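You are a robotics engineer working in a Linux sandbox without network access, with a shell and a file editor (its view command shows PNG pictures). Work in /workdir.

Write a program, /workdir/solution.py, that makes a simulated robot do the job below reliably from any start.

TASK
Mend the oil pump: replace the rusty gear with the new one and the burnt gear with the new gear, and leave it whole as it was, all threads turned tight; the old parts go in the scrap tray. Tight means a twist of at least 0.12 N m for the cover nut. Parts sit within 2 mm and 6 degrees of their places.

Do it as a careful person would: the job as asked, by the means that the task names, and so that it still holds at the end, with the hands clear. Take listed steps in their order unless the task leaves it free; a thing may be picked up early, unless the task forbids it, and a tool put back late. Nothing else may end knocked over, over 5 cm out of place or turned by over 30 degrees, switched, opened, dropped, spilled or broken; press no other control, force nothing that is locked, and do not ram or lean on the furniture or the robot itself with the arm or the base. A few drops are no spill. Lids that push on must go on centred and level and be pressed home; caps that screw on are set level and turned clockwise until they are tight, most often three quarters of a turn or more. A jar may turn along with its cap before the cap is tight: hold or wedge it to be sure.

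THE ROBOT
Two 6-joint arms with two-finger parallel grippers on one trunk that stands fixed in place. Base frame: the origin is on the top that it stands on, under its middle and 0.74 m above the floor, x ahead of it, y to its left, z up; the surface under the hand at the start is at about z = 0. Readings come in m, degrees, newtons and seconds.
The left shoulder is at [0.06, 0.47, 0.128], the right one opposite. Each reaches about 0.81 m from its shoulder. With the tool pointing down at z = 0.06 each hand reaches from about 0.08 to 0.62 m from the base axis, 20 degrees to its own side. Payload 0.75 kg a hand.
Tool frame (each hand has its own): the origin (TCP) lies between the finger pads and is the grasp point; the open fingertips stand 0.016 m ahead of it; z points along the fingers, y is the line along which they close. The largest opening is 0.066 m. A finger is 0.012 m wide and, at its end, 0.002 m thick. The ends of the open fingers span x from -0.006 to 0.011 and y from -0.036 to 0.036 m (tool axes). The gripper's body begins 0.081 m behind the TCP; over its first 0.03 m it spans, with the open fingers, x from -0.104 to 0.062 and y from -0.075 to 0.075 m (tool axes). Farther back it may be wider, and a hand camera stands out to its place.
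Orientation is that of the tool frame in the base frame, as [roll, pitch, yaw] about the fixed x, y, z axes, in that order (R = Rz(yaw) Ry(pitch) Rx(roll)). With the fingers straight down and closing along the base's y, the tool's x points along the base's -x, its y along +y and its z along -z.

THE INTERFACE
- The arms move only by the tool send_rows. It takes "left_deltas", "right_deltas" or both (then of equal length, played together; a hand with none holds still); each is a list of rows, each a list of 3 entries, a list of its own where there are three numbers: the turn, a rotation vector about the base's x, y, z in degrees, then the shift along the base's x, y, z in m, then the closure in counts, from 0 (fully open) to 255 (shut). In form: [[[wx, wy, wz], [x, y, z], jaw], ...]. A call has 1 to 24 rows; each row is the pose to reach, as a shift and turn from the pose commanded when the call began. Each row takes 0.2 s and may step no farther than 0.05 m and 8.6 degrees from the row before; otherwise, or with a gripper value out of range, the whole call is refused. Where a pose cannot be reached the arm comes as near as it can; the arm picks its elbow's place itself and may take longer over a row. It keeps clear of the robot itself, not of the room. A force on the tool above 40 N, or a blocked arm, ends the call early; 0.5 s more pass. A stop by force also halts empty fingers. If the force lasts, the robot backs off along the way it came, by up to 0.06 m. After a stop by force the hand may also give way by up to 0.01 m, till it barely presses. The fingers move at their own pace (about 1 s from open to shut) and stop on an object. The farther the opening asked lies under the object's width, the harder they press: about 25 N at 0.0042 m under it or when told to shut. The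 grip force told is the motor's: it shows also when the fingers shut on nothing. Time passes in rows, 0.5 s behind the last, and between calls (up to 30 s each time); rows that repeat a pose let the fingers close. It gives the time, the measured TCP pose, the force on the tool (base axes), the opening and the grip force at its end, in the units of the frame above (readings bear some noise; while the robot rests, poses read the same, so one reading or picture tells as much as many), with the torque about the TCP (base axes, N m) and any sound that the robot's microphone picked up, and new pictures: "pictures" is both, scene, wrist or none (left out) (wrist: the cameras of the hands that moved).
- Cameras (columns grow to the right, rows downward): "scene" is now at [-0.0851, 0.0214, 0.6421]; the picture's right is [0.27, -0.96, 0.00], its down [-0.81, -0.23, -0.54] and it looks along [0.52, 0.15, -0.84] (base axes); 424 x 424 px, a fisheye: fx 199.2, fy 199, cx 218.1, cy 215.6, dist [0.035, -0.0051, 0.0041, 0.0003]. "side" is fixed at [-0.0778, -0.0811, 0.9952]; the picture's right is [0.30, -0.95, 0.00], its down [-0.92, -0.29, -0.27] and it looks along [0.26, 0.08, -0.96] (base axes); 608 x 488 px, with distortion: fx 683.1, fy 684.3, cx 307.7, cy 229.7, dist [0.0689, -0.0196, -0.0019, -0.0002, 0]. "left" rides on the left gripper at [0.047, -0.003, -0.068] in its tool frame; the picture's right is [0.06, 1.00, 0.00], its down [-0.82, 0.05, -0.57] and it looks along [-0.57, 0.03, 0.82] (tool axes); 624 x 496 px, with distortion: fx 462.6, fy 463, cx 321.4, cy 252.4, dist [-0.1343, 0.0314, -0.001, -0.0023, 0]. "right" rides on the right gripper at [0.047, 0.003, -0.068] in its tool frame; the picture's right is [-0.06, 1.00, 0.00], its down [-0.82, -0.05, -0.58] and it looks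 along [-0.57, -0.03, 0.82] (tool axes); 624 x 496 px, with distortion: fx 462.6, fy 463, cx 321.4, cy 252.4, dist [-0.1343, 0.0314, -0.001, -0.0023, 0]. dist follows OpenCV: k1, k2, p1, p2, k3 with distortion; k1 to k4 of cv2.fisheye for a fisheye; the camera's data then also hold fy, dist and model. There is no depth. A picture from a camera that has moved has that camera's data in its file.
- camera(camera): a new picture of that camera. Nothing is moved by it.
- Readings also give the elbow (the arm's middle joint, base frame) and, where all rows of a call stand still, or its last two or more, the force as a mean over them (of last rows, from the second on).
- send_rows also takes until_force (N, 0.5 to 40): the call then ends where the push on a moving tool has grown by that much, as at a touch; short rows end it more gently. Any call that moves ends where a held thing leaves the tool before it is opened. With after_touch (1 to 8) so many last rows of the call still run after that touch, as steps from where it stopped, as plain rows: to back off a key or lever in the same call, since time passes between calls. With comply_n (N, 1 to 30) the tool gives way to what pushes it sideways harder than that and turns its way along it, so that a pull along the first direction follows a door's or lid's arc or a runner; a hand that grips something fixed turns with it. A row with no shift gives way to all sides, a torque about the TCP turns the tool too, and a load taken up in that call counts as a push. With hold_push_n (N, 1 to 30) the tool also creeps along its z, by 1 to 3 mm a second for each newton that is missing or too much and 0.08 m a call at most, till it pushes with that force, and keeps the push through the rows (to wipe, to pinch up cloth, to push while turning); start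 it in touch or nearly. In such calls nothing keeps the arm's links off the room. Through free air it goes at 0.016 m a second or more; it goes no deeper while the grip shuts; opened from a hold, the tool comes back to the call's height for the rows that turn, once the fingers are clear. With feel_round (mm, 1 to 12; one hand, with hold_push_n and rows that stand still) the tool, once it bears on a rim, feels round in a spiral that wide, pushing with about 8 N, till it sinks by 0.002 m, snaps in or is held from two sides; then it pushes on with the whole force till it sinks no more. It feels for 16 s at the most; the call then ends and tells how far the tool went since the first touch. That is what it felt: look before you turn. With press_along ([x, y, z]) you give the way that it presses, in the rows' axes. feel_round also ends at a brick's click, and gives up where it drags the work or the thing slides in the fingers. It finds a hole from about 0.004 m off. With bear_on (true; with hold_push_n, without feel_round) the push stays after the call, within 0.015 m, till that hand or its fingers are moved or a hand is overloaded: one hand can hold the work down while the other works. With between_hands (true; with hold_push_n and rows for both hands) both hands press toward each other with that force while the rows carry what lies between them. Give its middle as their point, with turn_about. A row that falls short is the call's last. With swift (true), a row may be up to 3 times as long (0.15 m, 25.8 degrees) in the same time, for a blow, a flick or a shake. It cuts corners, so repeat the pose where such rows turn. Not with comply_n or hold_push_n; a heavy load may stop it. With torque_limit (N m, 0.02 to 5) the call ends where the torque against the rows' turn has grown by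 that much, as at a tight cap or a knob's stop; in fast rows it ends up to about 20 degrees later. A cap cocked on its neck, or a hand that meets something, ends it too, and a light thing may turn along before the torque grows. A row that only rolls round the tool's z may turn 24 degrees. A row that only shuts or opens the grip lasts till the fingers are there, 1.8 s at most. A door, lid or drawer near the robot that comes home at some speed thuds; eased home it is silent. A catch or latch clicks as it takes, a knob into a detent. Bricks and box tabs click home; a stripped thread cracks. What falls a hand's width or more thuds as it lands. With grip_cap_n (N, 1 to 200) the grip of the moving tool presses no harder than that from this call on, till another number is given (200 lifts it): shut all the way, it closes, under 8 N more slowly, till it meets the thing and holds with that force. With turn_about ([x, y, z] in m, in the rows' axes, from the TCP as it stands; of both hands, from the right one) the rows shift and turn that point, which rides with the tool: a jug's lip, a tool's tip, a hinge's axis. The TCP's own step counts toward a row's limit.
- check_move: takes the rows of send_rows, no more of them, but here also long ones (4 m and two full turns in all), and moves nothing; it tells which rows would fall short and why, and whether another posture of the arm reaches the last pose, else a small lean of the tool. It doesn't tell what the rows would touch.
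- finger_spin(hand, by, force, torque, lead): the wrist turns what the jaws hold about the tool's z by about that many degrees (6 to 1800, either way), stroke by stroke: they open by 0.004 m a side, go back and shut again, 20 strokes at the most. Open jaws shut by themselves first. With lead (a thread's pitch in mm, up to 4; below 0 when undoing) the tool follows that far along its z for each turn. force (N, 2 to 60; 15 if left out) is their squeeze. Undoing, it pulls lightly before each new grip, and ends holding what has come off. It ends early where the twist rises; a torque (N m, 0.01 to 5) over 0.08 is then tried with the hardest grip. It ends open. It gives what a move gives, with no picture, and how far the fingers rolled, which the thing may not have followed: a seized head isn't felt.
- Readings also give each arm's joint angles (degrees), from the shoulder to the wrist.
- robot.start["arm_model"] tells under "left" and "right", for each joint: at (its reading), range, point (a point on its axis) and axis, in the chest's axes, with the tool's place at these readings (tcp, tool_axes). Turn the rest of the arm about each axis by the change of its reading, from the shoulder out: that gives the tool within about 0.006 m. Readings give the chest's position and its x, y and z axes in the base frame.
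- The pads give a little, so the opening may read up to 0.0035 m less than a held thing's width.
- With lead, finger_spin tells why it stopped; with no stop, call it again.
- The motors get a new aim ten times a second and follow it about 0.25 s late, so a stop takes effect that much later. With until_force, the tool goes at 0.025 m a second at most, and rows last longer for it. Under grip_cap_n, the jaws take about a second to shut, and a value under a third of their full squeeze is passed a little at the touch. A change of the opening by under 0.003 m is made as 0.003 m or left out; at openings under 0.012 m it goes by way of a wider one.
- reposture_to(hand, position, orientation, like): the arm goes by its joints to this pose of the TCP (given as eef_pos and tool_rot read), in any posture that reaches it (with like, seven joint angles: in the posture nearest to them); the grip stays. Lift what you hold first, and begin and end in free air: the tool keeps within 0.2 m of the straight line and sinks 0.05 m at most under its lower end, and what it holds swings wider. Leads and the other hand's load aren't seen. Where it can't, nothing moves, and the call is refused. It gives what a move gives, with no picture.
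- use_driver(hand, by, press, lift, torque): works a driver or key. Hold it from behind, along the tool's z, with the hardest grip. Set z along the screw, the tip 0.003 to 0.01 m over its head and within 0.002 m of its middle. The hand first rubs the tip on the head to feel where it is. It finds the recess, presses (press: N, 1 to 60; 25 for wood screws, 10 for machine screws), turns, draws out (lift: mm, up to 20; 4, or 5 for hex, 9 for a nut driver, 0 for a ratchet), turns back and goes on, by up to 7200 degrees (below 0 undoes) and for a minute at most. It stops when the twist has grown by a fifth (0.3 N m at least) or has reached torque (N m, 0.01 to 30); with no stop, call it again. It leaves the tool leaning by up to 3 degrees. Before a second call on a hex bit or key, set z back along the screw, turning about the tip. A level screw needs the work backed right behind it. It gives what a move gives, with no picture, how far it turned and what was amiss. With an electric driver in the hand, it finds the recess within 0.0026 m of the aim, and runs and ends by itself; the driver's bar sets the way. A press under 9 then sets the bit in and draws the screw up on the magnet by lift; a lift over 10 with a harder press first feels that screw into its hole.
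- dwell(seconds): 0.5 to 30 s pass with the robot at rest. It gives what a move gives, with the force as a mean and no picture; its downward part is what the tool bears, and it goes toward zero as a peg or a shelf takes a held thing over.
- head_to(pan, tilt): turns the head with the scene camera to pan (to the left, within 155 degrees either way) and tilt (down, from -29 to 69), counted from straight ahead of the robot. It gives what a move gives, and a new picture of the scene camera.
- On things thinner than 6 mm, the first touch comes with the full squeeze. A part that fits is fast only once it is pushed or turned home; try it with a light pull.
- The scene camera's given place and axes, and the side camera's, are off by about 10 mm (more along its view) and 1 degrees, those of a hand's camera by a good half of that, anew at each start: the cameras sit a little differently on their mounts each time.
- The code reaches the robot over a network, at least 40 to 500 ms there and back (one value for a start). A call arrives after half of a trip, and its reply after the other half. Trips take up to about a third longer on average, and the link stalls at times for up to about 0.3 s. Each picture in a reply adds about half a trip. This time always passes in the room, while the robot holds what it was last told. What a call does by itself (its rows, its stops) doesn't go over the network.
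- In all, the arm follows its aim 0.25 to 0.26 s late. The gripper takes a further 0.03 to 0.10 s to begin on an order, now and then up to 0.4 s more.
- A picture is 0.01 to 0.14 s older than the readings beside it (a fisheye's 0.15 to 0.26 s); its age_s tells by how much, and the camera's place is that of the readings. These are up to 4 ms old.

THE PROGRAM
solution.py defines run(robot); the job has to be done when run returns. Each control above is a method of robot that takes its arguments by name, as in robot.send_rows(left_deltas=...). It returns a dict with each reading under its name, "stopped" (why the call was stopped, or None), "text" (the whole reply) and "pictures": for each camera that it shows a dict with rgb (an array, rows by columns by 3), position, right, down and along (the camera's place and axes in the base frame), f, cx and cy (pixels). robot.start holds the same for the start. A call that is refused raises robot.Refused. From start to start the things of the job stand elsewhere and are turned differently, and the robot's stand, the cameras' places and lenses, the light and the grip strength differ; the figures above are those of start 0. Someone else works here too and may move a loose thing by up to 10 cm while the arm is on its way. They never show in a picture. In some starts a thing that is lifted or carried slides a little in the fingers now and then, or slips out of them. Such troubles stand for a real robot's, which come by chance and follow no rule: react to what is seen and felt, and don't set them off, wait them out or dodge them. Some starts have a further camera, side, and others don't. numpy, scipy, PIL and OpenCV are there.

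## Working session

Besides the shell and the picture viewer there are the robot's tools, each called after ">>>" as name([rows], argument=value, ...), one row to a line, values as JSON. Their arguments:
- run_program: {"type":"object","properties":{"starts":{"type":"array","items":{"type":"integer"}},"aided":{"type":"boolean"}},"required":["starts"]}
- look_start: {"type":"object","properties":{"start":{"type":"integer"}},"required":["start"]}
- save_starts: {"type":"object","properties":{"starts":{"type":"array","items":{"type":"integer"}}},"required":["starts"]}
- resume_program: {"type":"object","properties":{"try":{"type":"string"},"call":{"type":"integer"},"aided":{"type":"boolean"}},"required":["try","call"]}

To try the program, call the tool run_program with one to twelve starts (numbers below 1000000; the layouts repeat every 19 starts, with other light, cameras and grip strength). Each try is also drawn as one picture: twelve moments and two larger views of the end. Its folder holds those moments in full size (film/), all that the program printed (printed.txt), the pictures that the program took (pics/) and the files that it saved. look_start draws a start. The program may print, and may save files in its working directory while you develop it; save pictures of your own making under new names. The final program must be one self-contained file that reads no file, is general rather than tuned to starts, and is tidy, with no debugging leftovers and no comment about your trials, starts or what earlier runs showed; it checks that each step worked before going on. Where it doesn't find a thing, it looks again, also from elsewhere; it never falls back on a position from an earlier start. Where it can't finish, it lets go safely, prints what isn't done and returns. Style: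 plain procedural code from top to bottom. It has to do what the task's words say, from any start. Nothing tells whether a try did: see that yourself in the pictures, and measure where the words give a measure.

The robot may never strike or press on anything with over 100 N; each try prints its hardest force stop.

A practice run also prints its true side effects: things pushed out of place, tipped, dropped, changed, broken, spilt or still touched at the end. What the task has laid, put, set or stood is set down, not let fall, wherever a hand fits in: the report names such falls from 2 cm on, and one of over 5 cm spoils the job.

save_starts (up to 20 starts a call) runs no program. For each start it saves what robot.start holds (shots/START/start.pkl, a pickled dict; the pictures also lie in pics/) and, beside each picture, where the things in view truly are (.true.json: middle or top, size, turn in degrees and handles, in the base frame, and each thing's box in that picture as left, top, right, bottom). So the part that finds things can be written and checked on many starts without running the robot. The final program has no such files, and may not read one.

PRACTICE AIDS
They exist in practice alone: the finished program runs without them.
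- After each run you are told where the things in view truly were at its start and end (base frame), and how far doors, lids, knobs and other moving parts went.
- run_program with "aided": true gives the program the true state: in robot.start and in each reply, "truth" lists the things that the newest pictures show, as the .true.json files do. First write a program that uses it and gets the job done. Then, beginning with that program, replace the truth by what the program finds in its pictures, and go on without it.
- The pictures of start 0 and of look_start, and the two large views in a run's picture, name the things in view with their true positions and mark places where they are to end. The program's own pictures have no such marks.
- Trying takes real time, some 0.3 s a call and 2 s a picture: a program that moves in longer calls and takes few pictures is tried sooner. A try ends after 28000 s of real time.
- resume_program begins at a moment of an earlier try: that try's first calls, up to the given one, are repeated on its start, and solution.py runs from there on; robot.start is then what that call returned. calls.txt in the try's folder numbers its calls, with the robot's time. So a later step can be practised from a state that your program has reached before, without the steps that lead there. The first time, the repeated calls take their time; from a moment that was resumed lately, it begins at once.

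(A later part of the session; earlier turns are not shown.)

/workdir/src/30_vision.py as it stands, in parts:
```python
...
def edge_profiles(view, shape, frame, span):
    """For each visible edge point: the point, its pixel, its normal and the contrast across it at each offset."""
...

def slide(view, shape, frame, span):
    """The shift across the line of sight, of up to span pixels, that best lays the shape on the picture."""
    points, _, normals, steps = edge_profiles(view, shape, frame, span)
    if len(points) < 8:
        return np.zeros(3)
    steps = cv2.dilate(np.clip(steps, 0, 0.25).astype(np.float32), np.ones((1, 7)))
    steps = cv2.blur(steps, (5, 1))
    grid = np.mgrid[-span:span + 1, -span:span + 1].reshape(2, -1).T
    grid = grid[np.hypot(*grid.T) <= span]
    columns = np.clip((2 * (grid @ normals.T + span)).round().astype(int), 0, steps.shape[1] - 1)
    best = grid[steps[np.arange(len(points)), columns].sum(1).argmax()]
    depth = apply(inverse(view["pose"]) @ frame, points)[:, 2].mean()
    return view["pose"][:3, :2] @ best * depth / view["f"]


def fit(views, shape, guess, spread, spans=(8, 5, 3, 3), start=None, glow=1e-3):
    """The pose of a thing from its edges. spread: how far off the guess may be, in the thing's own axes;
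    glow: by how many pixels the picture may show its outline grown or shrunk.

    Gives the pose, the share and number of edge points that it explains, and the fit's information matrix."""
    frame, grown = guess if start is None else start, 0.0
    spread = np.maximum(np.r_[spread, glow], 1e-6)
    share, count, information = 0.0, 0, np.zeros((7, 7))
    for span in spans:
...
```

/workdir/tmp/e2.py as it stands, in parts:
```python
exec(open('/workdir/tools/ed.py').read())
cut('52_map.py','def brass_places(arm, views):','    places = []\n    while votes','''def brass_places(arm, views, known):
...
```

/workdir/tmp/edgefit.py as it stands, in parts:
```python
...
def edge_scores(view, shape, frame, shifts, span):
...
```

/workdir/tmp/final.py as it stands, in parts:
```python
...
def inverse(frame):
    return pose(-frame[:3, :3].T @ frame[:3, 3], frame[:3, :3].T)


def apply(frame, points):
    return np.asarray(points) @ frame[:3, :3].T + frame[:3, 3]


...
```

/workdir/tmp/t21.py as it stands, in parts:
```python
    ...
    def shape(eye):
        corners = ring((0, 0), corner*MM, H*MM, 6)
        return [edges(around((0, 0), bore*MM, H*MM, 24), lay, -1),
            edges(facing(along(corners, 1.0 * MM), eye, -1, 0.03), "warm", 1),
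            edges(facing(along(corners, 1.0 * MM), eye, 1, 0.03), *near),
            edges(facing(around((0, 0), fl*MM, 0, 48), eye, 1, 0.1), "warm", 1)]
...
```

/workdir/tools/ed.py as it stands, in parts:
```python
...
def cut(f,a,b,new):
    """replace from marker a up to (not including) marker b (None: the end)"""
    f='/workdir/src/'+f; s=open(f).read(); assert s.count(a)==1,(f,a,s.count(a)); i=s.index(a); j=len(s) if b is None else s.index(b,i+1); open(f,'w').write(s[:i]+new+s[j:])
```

```bash
cd /workdir && cat src/65_job.py src/dev.py exp/full.py; cat tmp/edgefit.py tmp/edgefit2.py
```

```text
# ---------------------------------------------------------------- the nuts

LEAD = 1.25 * MM / (360 * DEG)      # how far a nut rises as it turns
NUT_FREE = 63.5 * MM                # the height of a nut's foot where it leaves the thread
MOST_TURN = 10 * 360 * DEG          # far more than the thread is long
TIGHT = 0.2                         # the twist, beyond that of a running nut, at which tightening ends


def nut_strokes(arm, nut, frame):
    """The grip on a nut on a stud at which its counter-clockwise strokes begin, and their angle."""
    for stroke in (120, 60):
        costs = {yaw: crowding(arm, grip_pose(frame, NUT["hold"], NUT["pad"], yaw_of(frame) + yaw * DEG, 0), NUT["opening"],
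                               (nut["name"], "cover", "stud 1", "stud 2", "stud 3")) for yaw in range(0, 360, 15)}
        cost, first = min((max(costs[(yaw + step) % 360] for step in range(0, stroke + 1, 15)), yaw) for yaw in NUT["yaws"])
        if cost < np.inf:
            trace("strokes", nut["name"], first, stroke, cost)
            return grip_pose(frame, NUT["hold"], NUT["pad"], yaw_of(frame) + first * DEG, 0), stroke * DEG
    raise Stuck(f"there is no room to turn the {nut['name']}")


def comes_free(arm):
    """Whether a light pull lifts the gripped nut off its stud."""
    start = tool_at(arm)
    for aimed in np.arange(2, 19, 2.5) * MM:
        send(arm, [aim_for(arm, joints_near(arm, shifted(start, aimed * Z), arm["q"]))] * 2)
        trace("pull", (tool_at(arm)[2, 3] - start[2, 3]) * 1e3, arm["gap"] * 1e3, push(arm))
        if push(arm) < -9:
            break
        if tool_at(arm)[2, 3] - start[2, 3] > 6 * MM:
            return True
    return False


def turn_nut(arm, nut, angle):
    """Shuts the fingers on a nut on its stud and turns it counter-clockwise by the angle."""
    if arm["asked"]:
        turned = send(arm, [idle(arm), idle(arm), rolled(idle(arm), angle)], [arm["asked"], 0, 0])
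    else:
        turned = send(arm, [rolled(arm["aim"], angle)])
    if not (turned and gripping(arm, NUT)):
        nut["fitted"] = False
        raise Stuck(f"the fingers are not on the {nut['name']}")
    nut["pose"][2, 3] = np.clip(nut["pose"][2, 3] + LEAD * angle, COVER_TOP, NUT_FREE)


def reach_nut(arm, goal):
    """Brings the open fingers round a nut on its stud: from above, or by rolling back if they are there."""
    if np.linalg.norm(miss_at(arm, goal, TIP * Z)) > 8 * MM:
        set_gap(arm, NUT["opening"])
        travel(arm, shifted(goal, HOVER * Z))
        return dive(arm, goal, 12 * MM, TIP * Z)
    back = rolled(idle(arm), arm["q"][5] - joints_near(arm, goal, arm["q"])[5])
    send(arm, [idle(arm)] * 3 + [back], [arm["asked"]] * 2 + [NUT["opening"]] * 2)
    if np.linalg.norm(miss_at(arm, goal, TIP * Z)) > 1.8 * MM:
        trace("  resettle", miss_at(arm, goal, TIP * Z) * 1e3)
        settle(arm, goal, 1.2 * MM)


def unscrew(job, nut):
    """Turns a nut off its stud and lifts it."""
    arm = job["arm"]
    begin, stroke = nut_strokes(arm, nut, nut["pose"])
    grip = inverse(nut["pose"]) @ begin
    for _ in range(round(MOST_TURN / stroke)):
        reach_nut(arm, nut["pose"] @ grip)
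        turn_nut(arm, nut, stroke)
        if _ < 1 or abs(arm["gap"] - NUT["width"]) > 1 * MM: state(arm, "stroke")
        if nut["pose"][2, 3] > NUT_FREE - 0.5 * MM:
            held = inverse(tool_at(arm)) @ pose(nut["pose"][:3, 3], tool_at(arm)[:3, :3] @ grip[:3, :3].T)
            if comes_free(arm):
                trace("free after", _ + 1, held[:3, 3] * 1e3)
                note_held(job, nut, tool_at(arm) @ held)
                lift(arm, 0, 25 * MM)
                return check_hold(job)
    raise Stuck(f"the {nut['name']} does not come off")


def start_nut(job, nut):
    """Sets the held nut on its stud and turns it until the thread has caught."""
    arm = job["arm"]
    loose = shifted(nut["seat"], (NUT_FREE - COVER_TOP) * Z)
    begin, stroke = nut_strokes(arm, nut, loose)
    end = hand_pose(begin[:3, 3], hand_yaw(begin) + stroke)
    for _ in range(4):
        travel(arm, shifted(end, 25 * MM * Z))
        if not held_well(job):
            raise Stuck(f"the {nut['name']} has slid in the fingers")
        dive(arm, shifted(end, loose[:3, 3] - apply(end, nut["held"][:3, 3])), 5 * MM, nut["held"][:3, 3])
        sink(arm, 4 * MM)
        if measure_hold(job) and np.hypot(*difference(tool_at(arm) @ nut["held"], loose)[:2]) < 2.2 * MM:
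            trace("on stud", difference(tool_at(arm) @ nut["held"], loose)[:3] * 1e3)
            frame = flat_pose(*loose[:2, 3], NUT_FREE - LEAD * stroke, yaw_of(tool_at(arm) @ nut["held"]))
            send(arm, [rolled(arm["aim"], -stroke)])
            caught = not comes_free(arm)
            check_hold(job)
            if caught:
                release(job)
                return note_part(arm, nut, frame, True)
        lift(arm, 16 * MM, 20 * MM)
    raise Stuck(f"the {nut['name']} does not catch its thread")


def tighten(job, nut, doubt):
    """Runs a nut down in long strokes, and in short steps near its seat, until the twist rises or the flats slip.

    doubt: by how much the nut may be lower than noted."""
    arm = job["arm"]
    begin, stroke = nut_strokes(arm, nut, nut["pose"])
    grip, running = inverse(nut["pose"]) @ hand_pose(begin[:3, 3], hand_yaw(begin) + stroke), []
    for _ in range(round(MOST_TURN / stroke)):
        reach_nut(arm, nut["pose"] @ grip)
        rest, narrowest = stroke, np.inf
        while rest > 1 * DEG:
            to_go = (nut["pose"][2, 3] - doubt - COVER_TOP) / LEAD
            step = np.clip(to_go - 30 * DEG, 5 * DEG, rest)
            turn_nut(arm, nut, -step)
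            rest, narrowest = rest - step, min(narrowest, arm["gap"])
            rise = twist(arm) - np.median(running[:15] or [0.08])
            running.append(twist(arm))
            if rise > 0.06: trace("   twist", rise, arm["gap"] * 1e3)
            if rise > TIGHT or rise > TIGHT / 2 and arm["gap"] > narrowest + 0.6 * MM:
                trace("tight after", _, (stroke - rest) / DEG, "running", np.median(running[:15]))
                state(arm, "tight")
                if to_go - step > 360 * DEG:
                    unscrew(job, nut)
                    raise Stuck(f"the {nut['name']} binds above its seat")
                set_gap(arm, NUT["opening"])
                note_part(arm, nut, nut["pose"], True)
                return rise_clear(arm)
    nut["fitted"] = False
    raise Stuck(f"the {nut['name']} does not get tight")


# ---------------------------------------------------------------- the gears and the cover

def tell_gears_apart(job):
    """Notes the seats of the old gears in the open pump: the rusty one is the redder."""
    arm, pump, found = job["arm"], job["pump"], []
    views = look_at_seat(arm, GEAR, pump @ flat_pose(0, 0, GEAR_FOOT))
    for side in (1, -1):
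        seat = pump @ flat_pose(0, side * GEAR_APART / 2, GEAR_FOOT)
        frame = seated_pose(views, GEAR, seat) if views else None
        if frame is None:
            raise Stuck("the old gears are not to be seen in the pump")
        red, blue = np.median(sample(tints(views[0]), project(views[0], apply(seat, ring((0, 0), 11 * MM, GEAR_FACE)))[None])[0], 0)
        found.append((red - blue, flat_pose(*seat[:3, 3], yaw_of(frame))))
    for old, new, (_, seat) in zip(job["old"], job["new"], sorted(found, key=lambda entry: -entry[0])):
        old["seat"] = new["seat"] = seat
        note_part(arm, old, seat, True)


def mesh(job, gear):
    """Turns a gear's seat so that its teeth fall between those of the gear beside it."""
    pump, beside = job["pump"], next(other["seat"] for other in job["new"] if other is not gear)
    views = look_at_seat(job["arm"], GEAR, pump @ flat_pose(0, 0, GEAR_FOOT))
    frame = seated_pose(views, GEAR, beside) if views else None
    if frame is not None:
        trace("mesh", wrap(TOOTH / 2 + 2 * yaw_of(pump) - yaw_of(frame) - yaw_of(gear["seat"]), TOOTH) / DEG)
        gear["seat"] = flat_pose(*gear["seat"][:3, 3], TOOTH / 2 + 2 * yaw_of(pump) - yaw_of(frame))


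def insert(job):
    """Lowers the held gear or cover into its seat, lets it settle and looks that it is home."""
    arm, part, depth = job["arm"], job["holding"], 20 * MM
    seats = [part["seat"] @ flat_pose(0, 0, 0, spin) for spin in np.arange(0, 359 * DEG, part["kind"]["period"])]
    goal = approach(arm, [(seat @ inverse(part["held"]), 0.0) for seat in seats], part["kind"]["opening"], depth + 22 * MM)
    if goal is None:
        raise Stuck(f"there is no room to fit the {part['name']}")
    seat = goal @ part["held"]
    for _ in range(3):
        if not held_well(job):
            raise Stuck(f"the {part['name']} has slid in the fingers")
        goal = seat @ inverse(part["held"])
        dive(arm, shifted(goal, (depth - 4 * MM) * Z), 8 * MM, apply(part["held"], 10 * MM * Z))
        height = lower(arm, goal, 15)
        trace("inserted", part["name"], height * 1e3)
        check_hold(job)
        if height < 14 * MM:
            release(job)
            rise_clear(arm)
            if seen_at_seat(arm, part) and part["fitted"]:
                return
            break
        lift(arm, 10 * MM, 22 * MM)
    raise Stuck(f"the {part['name']} does not go home")


def scrap(job, gear, end):
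    """Takes an old gear to one end (1 or -1) of the scrap tray."""
    arm = job["arm"]
    if job["holding"] is not gear:
        if not gear["fitted"]:
            if in_tray(job, gear):
                return
            locate(job, gear)
        take(job, gear)
    options = []
    for along_tray, across, swivel, lean in itertools.product((36 * end, 20 * end, 0), (-12, 0, 12), (-20, 0, 20), (39, 48, 57)):
        spot = apply(job["tray"], [along_tray * MM, across * MM, TRAY_FLOOR])
        yaw = np.arctan2(*(spot - SHOULDER)[1::-1]) + swivel * DEG
        options.append((resting_tool(gear, spot, yaw, lean * DEG), (36 - abs(along_tray)) / 8 + abs(across) / 20 + (lean - 39) / 15))
    goal = approach(arm, options, GEAR["opening"], HOVER, ["tray"])
    if goal is None:
        raise Stuck("the scrap tray is out of reach")
    check_hold(job)
    if not tray_in_place(job):
        note_tray(job, [])
        raise Stuck("the scrap tray has moved")
    go(arm, shifted(goal, 14 * MM * Z), 2.5 * MM)
    lower(arm, goal)
    trace("into tray", -miss_at(arm, goal, 0 * Z)[2] * 1e3, arm["q"][2] / DEG, (180 - tilt_of(goal) / DEG))
    release(job)
    rise_clear(arm)
    if not in_tray(job, gear):
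        raise Stuck(f"the {gear['name']} is not to be seen in the tray")


def fit_gear(job, gear):
    if job["holding"] is None:
        mesh(job, gear)
    pick_up(job, gear)
    if not gear["fitted"]:
        insert(job)


def fit_cover(job, cover):
    pick_up(job, cover)
    if not cover["fitted"]:
        insert(job)


def fit_nut(job, nut):
    if not nut["fitted"]:
        pick_up(job, nut)
    if nut["fitted"]:
        return tighten(job, nut, 2 * MM)
    start_nut(job, nut)
    tighten(job, nut, 0)


def take_off(job, part):
    """Takes a nut or the cover off the pump and sets it on the mat."""
    if job["holding"] is not part:
        if not part["fitted"]:
            locate(job, part)
        if not raised(part["kind"], middle_of(part)):
            return
        if part["fitted"] and part["kind"] is NUT:
            unscrew(job, part)
        else:
            take(job, part)
    set_down(job)


# ---------------------------------------------------------------- the job

def clear_the_view(job):
    """Draws both hands back from over the bench."""
    right, left = job["arm"], make_arm(job["arm"]["robot"], "left")
    take_reading(left, right["reply"])
    tuck(left)
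    take_reading(right, left["reply"])
    tuck(right)


def look_over_bench(job):
    """Finds the things on the bench, and calibrates the arm against the pump."""
    arm = job["arm"]
    leaflet = find_leaflet(arm["robot"])
    if leaflet is not None:
        arm["room"]["leaflet"] = solid(apply(leaflet, LEAFLET), 25 * MM)
    pump, views = find_pump(arm)
    note_pump_bulk(arm, pump, BOSS_TOP)
    pump, closer = calibrate_at_pump(arm, pump)
    note_pump_bulk(arm, pump, BOSS_TOP)
    job["pump"], views = pump, [place_view(arm, view) for view in views + closer]
    if leaflet is not None:
        note_leaflet(arm, leaflet, views)
    note_tray(job, views)
    note_bench(job, views)
    note_pump_bulk(arm, pump, COVER_FOOT)
    for part, place in zip((job["cover"], *job["nuts"]), [(0, 0, COVER_FOOT), *np.c_[STUDS, np.full(3, COVER_TOP)]]):
        part["seat"] = pump @ flat_pose(*place)
        note_part(arm, part, part["seat"], True)


def recover(job):
    """After a mishap: notes where a lost part will have landed, and brings the hand up into free air."""
    arm, part = job["arm"], job["holding"]
    relax(arm)
    if part is not None and slipped_out(job):
        x, y, z = apply(tool_at(arm) @ part["held"], part["kind"]["middle"] * Z)
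        below = [thing for name, thing in arm["room"].items() if name in ("cover", "pump", "plate")]
        level = next((height for height in np.arange(z, 0, -MM) if any(outside(thing, [x, y, height]) < 0 for thing in below)), 0.0)
        job["holding"], arm["load"] = None, NO_LOAD
        note_part(arm, part, flat_pose(x, y, level))
    if job["holding"] is None and arm["asked"] < NUT["opening"]:
        set_gap(arm, max(arm["gap"] + 8 * MM, NUT["opening"]))
    if clearance(arm, arm["q"]) < ROOMY:
        lift(arm, 16 * MM, HOVER)


def persist(job, step, *details):
    """Does a step, and takes it up again after a mishap; False if it could not be done."""
    for attempt in range(8):
        try:
            if attempt:
                recover(job)
            step(job, *details)
            return True
        except (Stuck, ValueError, job["arm"]["robot"].Refused) as trouble:
            print(f"Trouble: {trouble}.")
            trace("TROUBLE", trouble, job["arm"]["reply"]["stopped"])
    return False


def let_go(job):
    """Sets down whatever the hand still holds."""
    recover(job)
    if job["holding"] is not None:
        set_down(job)


def draw_back(job):
    travel(job["arm"], polar_pose(0, 0.2, 0.24))


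def make_job(robot):
    return dict(arm=make_arm(robot, "right"), lumps={}, holding=None, cover=make_part("cover", COVER),
                nuts=[make_part(f"nut {number}", NUT) for number in (1, 2, 3)],
                old=[make_part("rusty gear", RUSTY_GEAR), make_part("burnt gear", BURNT_GEAR)],
                new=[make_part(f"new gear {number}", GEAR) for number in (1, 2)])


def steps_of(job):
    steps = [("draw the hands back", clear_the_view), ("find the things on the bench", look_over_bench)]
    steps += [(f"take off the {part['name']}", take_off, part) for part in (*job["nuts"], job["cover"])]
    steps += [("tell the old gears apart", tell_gears_apart)]
    for old, new, end in zip(job["old"], job["new"], (1, -1)):
        steps += [(f"put the {old['name']} in the scrap tray", scrap, old, end), (f"fit the {new['name']}", fit_gear, new)]
    steps += [("fit the cover", fit_cover, job["cover"])]
    return steps + [(f"fit and tighten the {nut['name']}", fit_nut, nut) for nut in job["nuts"]]


def run(robot):
    job, undone, blocked = make_job(robot), [], False
    for label, step, *details in steps_of(job):
        if blocked or not persist(job, step, *details):
            undone.append(label)
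            blocked = blocked or step is not scrap or details[0]["fitted"]
            persist(job, let_go)
    persist(job, draw_back)
    print("Not done: " + "; ".join(undone) + "." if undone else "The pump is mended.")
# ================= dev only
import pickle, os, traceback
np.set_printoptions(precision=2, suppress=True, linewidth=220)
LOG = []; LINES = []
CALLS = [0]
def trace(*a):
    s = ' '.join(('%.3f' % x) if isinstance(x, (float, np.floating)) else str(x) for x in a)
    s = '[%d|%d] ' % (CALLS[0], len(LOG) - 1) + ' '.join(s.split()); LINES.append(s)
    if str(a[0]).startswith('DONE'): print(s)
class Proxy:
    def __init__(s, r):
        s._r = r; s.start = r.start; s.Refused = r.Refused; s._log('start', {}, r.start)
    def _log(s, name, k, d):
        e = {a: b for a, b in d.items() if a != 'pictures'}
        e['pictures'] = {c: {**{a: b for a, b in p.items() if a != 'rgb'}, 'png': cv2.imencode('.jpg', p['rgb'], [cv2.IMWRITE_JPEG_QUALITY, 97, cv2.IMWRITE_JPEG_SAMPLING_FACTOR, cv2.IMWRITE_JPEG_SAMPLING_FACTOR_444])[1]} for c, p in (d.get('pictures') or {}).items()}
        e['tag'] = name; e['args'] = k; e['call'] = CALLS[0]; LOG.append(e)
    def __getattr__(s, name):
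        def f(**k):
            d = getattr(s._r, name)(**k); CALLS[0] += 1; s._log(name, k, d); return d
        return f
CHECK = {}
import io
class Pk(pickle.Pickler):
    def persistent_id(s, o):
        for n in ('GEAR', 'RUSTY_GEAR', 'BURNT_GEAR', 'NUT', 'COVER'):
            if o is globals()[n]: return n
class Unpk(pickle.Unpickler):
    def persistent_load(s, n): return globals().get(n, RUSTY_GEAR)
def checkpoint(name, job):
    arm = job['arm']; keep = {k: arm.pop(k) for k in ('robot', 'reply')}
    f = io.BytesIO(); Pk(f).dump(job); CHECK[name] = (CALLS[0], f.getvalue()); arm.update(keep)
def restore(robot):
    CALLS[0], data = pickle.loads(__import__('base64').b64decode(STATE)); job = Unpk(io.BytesIO(data)).load()
    job['arm']['robot'] = robot
    if 'AIM' in globals(): CALLS[0], job['arm']['aim'], job['arm']['asked'] = AIM[0], np.array(AIM[1]), AIM[2]
    take_reading(job['arm'], robot.start); return job
def state(arm, tag=''):
    r = arm['reply']; h = arm['hand']; t = tool_at(arm)
    trace(tag, 'tip', apply(t, TIP * Z) * 1e3, 'yaw %.1f tilt %.1f' % (hand_yaw(t) / DEG, 180 - tilt_of(t) / DEG), 'gap %.1f' % (arm['gap'] * 1e3), r[h + '_grip_force'], 'F', r[h + '_ft_force'], 'Mz', r[h + '_moment'][2], r['stopped'])
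def extra(arm):
    keep = [l for l in arm['reply']['text'].split('\n') if not l.startswith(('left', 'right_', 'chest', 'head', 't:', 'right joints'))]
    trace('TEXT', ' / '.join(keep))
def run(robot):
    robot = Proxy(robot)
    try: main(robot)
    except Exception: traceback.print_exc(file=__import__('sys').stdout)
    finally:
        open('trace.txt', 'w').write('\n'.join(LINES) + '\n')
        pickle.dump(LOG, open('log.pkl', 'wb')); pickle.dump(CHECK, open('check.pkl', 'wb'))
def audit(job, part, tag):
    """truth minus estimate, in the program's frame"""
    arm = job['arm']; T = arm['reply'].get('truth')
    if not T or 'fix' not in job: return
    key = {'n': 'cover nut', 'c': 'pump cover', 'r': 'rusty gear', 'b': 'burnt gear'}[part['name'][0]] if not part['name'].startswith('new') else 'new gear'
    frame = tool_at(arm) @ part['held'] if job['holding'] is part else part['pose']
    mine = apply(frame, {'cover nut': [0, 0, .0065], 'pump cover': [.006, 0, .0125]}.get(key, [0, 0, .026]))
    C = [(apply(job['fix'], t['centre']), t) for t in T if t['name'] == key and 'centre' in t]
    if not C: return
    c, t = min(C, key=lambda e: np.linalg.norm(e[0] - mine))
    trace('  AUDIT', tag, part['name'], 'at', mine * 1e3, 'err', ((c - mine) * 1e3).round(1), 'tilt %.0f/%d' % (tilt_of(frame) / DEG, t['tilt']))
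def note_truth(job):
    for e in LOG[:1] + LOG[1:][::-1]:
        c = [t for t in e.get('truth') or [] if t['name'] == 'pump cover' and 'centre' in t]
        if c: job['fix'] = job['pump'] @ inverse(flat_pose(c[0]['centre'][0] - .006, c[0]['centre'][1])); return
def main(robot):
    if 'STATE' in globals(): job = restore(robot); first = job['next']
    else: job = make_job(robot); first = 0
    for k, step in enumerate(steps_of(job)):
        if k < first: continue
        if k == 2: note_truth(job)
        job['next'] = k; checkpoint('s%d' % (k - 1), job); trace('=== STEP', k - 1, step[0], 't', job['arm']['reply'].get('t'))
        if not persist(job, *step[1:]): trace('DONE FAILED at', step[0]); break
    else: trace('DONE ok')
    persist(job, let_go); persist(job, draw_back)
exec(open('/workdir/tools/env.py').read())
import time
def struck(planes, eye, ways, margin, reach=np.inf):
    """Which of these lines from the eye, of so many times their length, run into a convex solid grown by a margin."""
    slopes = ways @ planes[:, :3].T + 1e-12
    meets = (margin - planes @ np.r_[eye, 1]) / slopes
    return np.where(slopes < 0, meets, 0).max(1) < np.where(slopes > 0, meets, reach).min(1)

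GEAR_SOLIDS=[solid(p,0)["planes"] for p in GEAR["pieces"]]
def whole_gear_shape(eye):
    """All edges of a gear that show from any side."""
    side = SHAFT * unit(np.cross(eye, Z))
    tips = gear_outline(0).reshape(10, 8, 3)[:, 3:5].reshape(-1, 3)
    found = [along(gear_outline(z), 1.8 * MM) for z in (GEAR_UNDER, GEAR_FACE)]
    found += [around((0, 0), SHAFT - 1.15 * MM, z, 20) for z in (0, GEAR_TOP)]
    found += [along(tip + np.outer([GEAR_UNDER, GEAR_FACE], Z), 3 * MM, False) for tip in tips]
    found += [along(way * side + np.outer([1 * MM, GEAR_TOP - 1 * MM], Z), 1.2 * MM, False) for way in (-1, 1)]
    points, ways = (np.vstack(part) for part in zip(*found))
    hidden = np.any([struck(planes, eye, points - eye, -0.3 * MM, 1) for planes in GEAR_SOLIDS], 0)
    return [edges((points[~hidden], ways[~hidden]), "red", 0)]

def edge_scores(view, shape, frame, shifts, span):
    points, _, normals, steps = edge_profiles(view, shape, frame, span)
    if len(points) < 8: return np.zeros(len(shifts)),0
    steps = cv2.blur(cv2.dilate(np.clip(steps, 0, 0.25).astype(np.float32), np.ones((1, 7))), (5, 1))
    centre = apply(frame, points).mean(0)
    moved = project(view, centre + shifts) - project(view, centre)
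    columns = np.clip((2 * (moved @ normals.T + span)).round().astype(int), 0, steps.shape[1] - 1)
    return steps[np.arange(len(points)), columns].sum(1), len(points)

def toppled(views, place, top=8):
    shifts = np.mgrid[-10:10.1:0.5, -10:10.1:0.5, 0:1].reshape(3, -1).T * MM
    tries=[]
    for tilt in GEAR["rests"]:
        for az in range(0,360,6):
            frame = resting(GEAR, *place[:2], 0, az*DEG, tilt*DEG, TOOTH/2)
            sc=[edge_scores(v, whole_gear_shape, frame, shifts, 60) for v in views]
            s=sum(a for a,_ in sc)/max(sum(b for _,b in sc),1)
            tries.append((s.max(),tilt,az,shifted(frame,shifts[s.argmax()])))
    tries.sort(key=lambda e:-e[0])
    F=[(fit(views, whole_gear_shape, t[3], [0.002]*3+[0.08]*3, glow=GEAR["glow"]),t) for t in tries[:top]]
    return F,tries
if __name__=='__main__':
    S=pickle.load(open('/workdir/tmp/lying.pkl','rb')); sel=eval(sys.argv[1]); T=[]
    for k in sel:
        s=S[k]; V=[make_view(w,w['pose'],w['mat'])|dict(hidden=w['hidden'],tool=w['tool']) for w in s['views']]
        t0=time.time(); F,tries=toppled(V,s['place'])
        b=max(F,key=lambda e:e[0]['share']); f=b[0]
        err=None if s['truth'] is None else ((s['truth'][0]-apply(f['pose'],0.026*Z))*1e3).round(1)
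        print(k,s['run'],s['i'],'truth',None if s['truth'] is None else s['truth'][1],'fit %.0f'%(tilt_of(f['pose'])/DEG),'err',err,'share %.2f n%d rank %d'%(f['share'],f['count'],F.index(b) if False else [id(x) for x in F].index(id(b))),'|',' '.join('%d/%d:%.3f:%.2f'%(t[1],t[2],t[0],g['share']) for g,t in F[:5]),'%.0fs'%(time.time()-t0),flush=True)
        for v in V:
            c=project(v,s['place']).astype(int)*2; im=overlay(v,whole_gear_shape,f['pose']); T.append(im[max(c[1]-200,0):c[1]+200,max(c[0]-200,0):c[0]+200])
    montage(T[:12],4,sc=0.8)
a=__import__('sys').argv
src=open('/workdir/tmp/edgefit.py').read().split("def toppled")[0]; exec(src)
def toppled(views, place, top=8):
    shifts = np.mgrid[-10:10.1:0.5, -10:10.1:0.5, 0:1].reshape(3, -1).T * MM
    tries=[]
    for tilt in GEAR["rests"]:
        for az in range(0,360,8):
            frame = resting(GEAR, *place[:2], 0, az*DEG, tilt*DEG, TOOTH/2)
            sc=[edge_scores(v, whole_gear_shape, frame, shifts, 60) for v in views]
            s=sum(a for a,_ in sc)/max(sum(b for _,b in sc),1)
            tries.append((s.max(),tilt,az,shifted(frame,shifts[s.argmax()])))
    tries.sort(key=lambda e:-e[0])
    F=[(fit(views, whole_gear_shape, t[3]@flat_pose(0,0,0,sp*DEG), [0.002]*3+[0.08]*3, (10,8,5,3,3), glow=GEAR["glow"]),t) for t in tries[:top] for sp in (0,-12,12)]
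    return F,tries
S=pickle.load(open('/workdir/tmp/lying.pkl','rb')); sel=eval(a[1])
for k in sel:
    s=S[k]; V=[make_view(w,w['pose'],w['mat'])|dict(hidden=w['hidden'],tool=w['tool']) for w in s['views']]
    t0=time.time(); F,tries=toppled(V,s['place'])
    low=lambda f: apply(f['pose'],np.vstack(GEAR['pieces']))[:,2].min()*1e3
    F.sort(key=lambda e:-e[0]['share']); f=F[0][0]
    oth=[g for g,_ in F if g['pose'][:3,2]@f['pose'][:3,2]<0.95]
    err=None if s['truth'] is None else ((s['truth'][0]-apply(f['pose'],0.026*Z))*1e3).round(1)
    print(k,s['run'][:3]+s['run'][9:],'T',None if s['truth'] is None else s['truth'][1],'fit %.0f'%(tilt_of(f['pose'])/DEG),err,'sh %.2f low %.1f'%(f['share'],low(f)),'| other', '%.0f %.2f low %.1f'%(tilt_of(oth[0]['pose'])/DEG,oth[0]['share'],low(oth[0])) if oth else '',flush=True)
```

```bash
cd /workdir && cp -r src src_bak_0500 && cat > tmp/p1.py <<'EOF'
exec(open('/workdir/tools/ed.py').read())
cut('src/30_vision.py', 'def slide(', 'def fit(', '''def edge_scores(normals, steps, moves):
    """For each move in pixels, the sum of the contrasts on which the moved edge points fall."""
    steps = cv2.blur(cv2.dilate(np.clip(steps, 0, 0.25).astype(np.float32), np.ones((1, 7))), (5, 1))
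    columns = np.clip((2 * moves @ normals.T + steps.shape[1] // 2).round().astype(int), 0, steps.shape[1] - 1)
    return steps[np.arange(len(steps)), columns].sum(1)


def slide(view, shape, frame, span):
    """The shift across the line of sight, of up to span pixels, that best lays the shape on the picture."""
    points, _, normals, steps = edge_profiles(view, shape, frame, span)
    if len(points) < 8:
        return np.zeros(3)
    grid = np.mgrid[-span:span + 1, -span:span + 1].reshape(2, -1).T
    grid = grid[np.hypot(*grid.T) <= span]
    depth = apply(inverse(view["pose"]) @ frame, points)[:, 2].mean()
    return view["pose"][:3, :2] @ grid[edge_scores(normals, steps, grid).argmax()] * depth / view["f"]


''')
EOF
cat tools/ed.py; cat tools/env.py | head -60
```

```text
def sub(f,a,b):
    f='/workdir/src/'+f; s=open(f).read(); assert s.count(a)==1,(f,a,s.count(a)); open(f,'w').write(s.replace(a,b))
def cut(f,a,b,new):
    """replace from marker a up to (not including) marker b (None: the end)"""
    f='/workdir/src/'+f; s=open(f).read(); assert s.count(a)==1,(f,a,s.count(a)); i=s.index(a); j=len(s) if b is None else s.index(b,i+1); open(f,'w').write(s[:i]+new+s[j:])
# dev: exec the src parts into this namespace, helpers for offline work on logs
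import glob,pickle,sys
exec(''.join(open(f).read() for f in sorted(glob.glob('/workdir/src/[0-9]*.py'))))
np.set_printoptions(precision=2,suppress=True,linewidth=220)
def trace(*a): print(*[('%.3f'%x) if isinstance(x,(float,np.floating)) else x for x in a])
def state(*a): pass
def checkpoint(*a): pass
def load(r):
    L=pickle.load(open(f'/workdir/runs/{r}/log.pkl','rb'))
    for i,e in enumerate(L):
        if 'right_eef_pos' not in e: L[i]={**{k:v for k,v in L[i-1].items() if k not in('pictures','truth')},**e}
    return L
import io
class Unpk(pickle.Unpickler):
    def persistent_load(s, n): return globals().get(n, RUSTY_GEAR)
def check(r,name):
    c=pickle.load(open(f'/workdir/runs/{r}/check.pkl','rb'))[name][1]
    return Unpk(io.BytesIO(c)).load() if isinstance(c,bytes) else c
def pic(e,c='right'):
    p=dict(e['pictures'][c]); p['rgb']=cv2.imdecode(p['png'],1); return p
def save(f,rgb): cv2.imwrite(f,np.ascontiguousarray(np.clip(rgb,0,255).astype(np.uint8)[...,::-1]))
def view_of(arm,e):
    arm.setdefault('mat',np.ones(3)); take_reading(arm,e); return place_view(arm,dict(pic(e,arm['hand']),q=arm['q'],gap=arm['gap']))
def montage(T,cols,f='/workdir/tmp/a.png',sc=1):
    T=[cv2.resize(t,None,fx=sc,fy=sc,interpolation=cv2.INTER_AREA if sc<1 else cv2.INTER_CUBIC) for t in T]
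    h=max(t.shape[0] for t in T);w=max(t.shape[1] for t in T)
    W=np.zeros((h*((len(T)+cols-1)//cols),w*cols,3),np.uint8)
    for k,t in enumerate(T): W[h*(k//cols):h*(k//cols)+t.shape[0],w*(k%cols):w*(k%cols)+t.shape[1]]=np.clip(t,0,255)
    save(f,W)
def ortho(v,frame,z,x0,x1,y0,y1,res):
    Xg,Yg=np.meshgrid(np.arange(x1,x0,-res),np.arange(y1,y0,-res),indexing='ij')
    return sample(v['rgb'],project(v,apply(frame,np.stack([Xg,Yg,np.full_like(Xg,z)],-1))))
def overlay(v,shape,frame,sc=2,im=None):
    if im is None: im=cv2.resize(v['rgb'],None,fx=sc,fy=sc,interpolation=cv2.INTER_CUBIC)
    for p in edge_profiles(v,shape,frame,2)[1]: cv2.circle(im,tuple(((p+.5)*sc-.5).round().astype(int)),1,(0,255,0),-1)
    return im
S6=np.array([1e3,1e3,1e3,57.3,57.3,57.3])
def views_of(arm,L,a,b): return [view_of(arm,L[i]) for i in range(a,min(b,len(L))) if 'right' in L[i]['pictures']]
def audit(*a): pass
```

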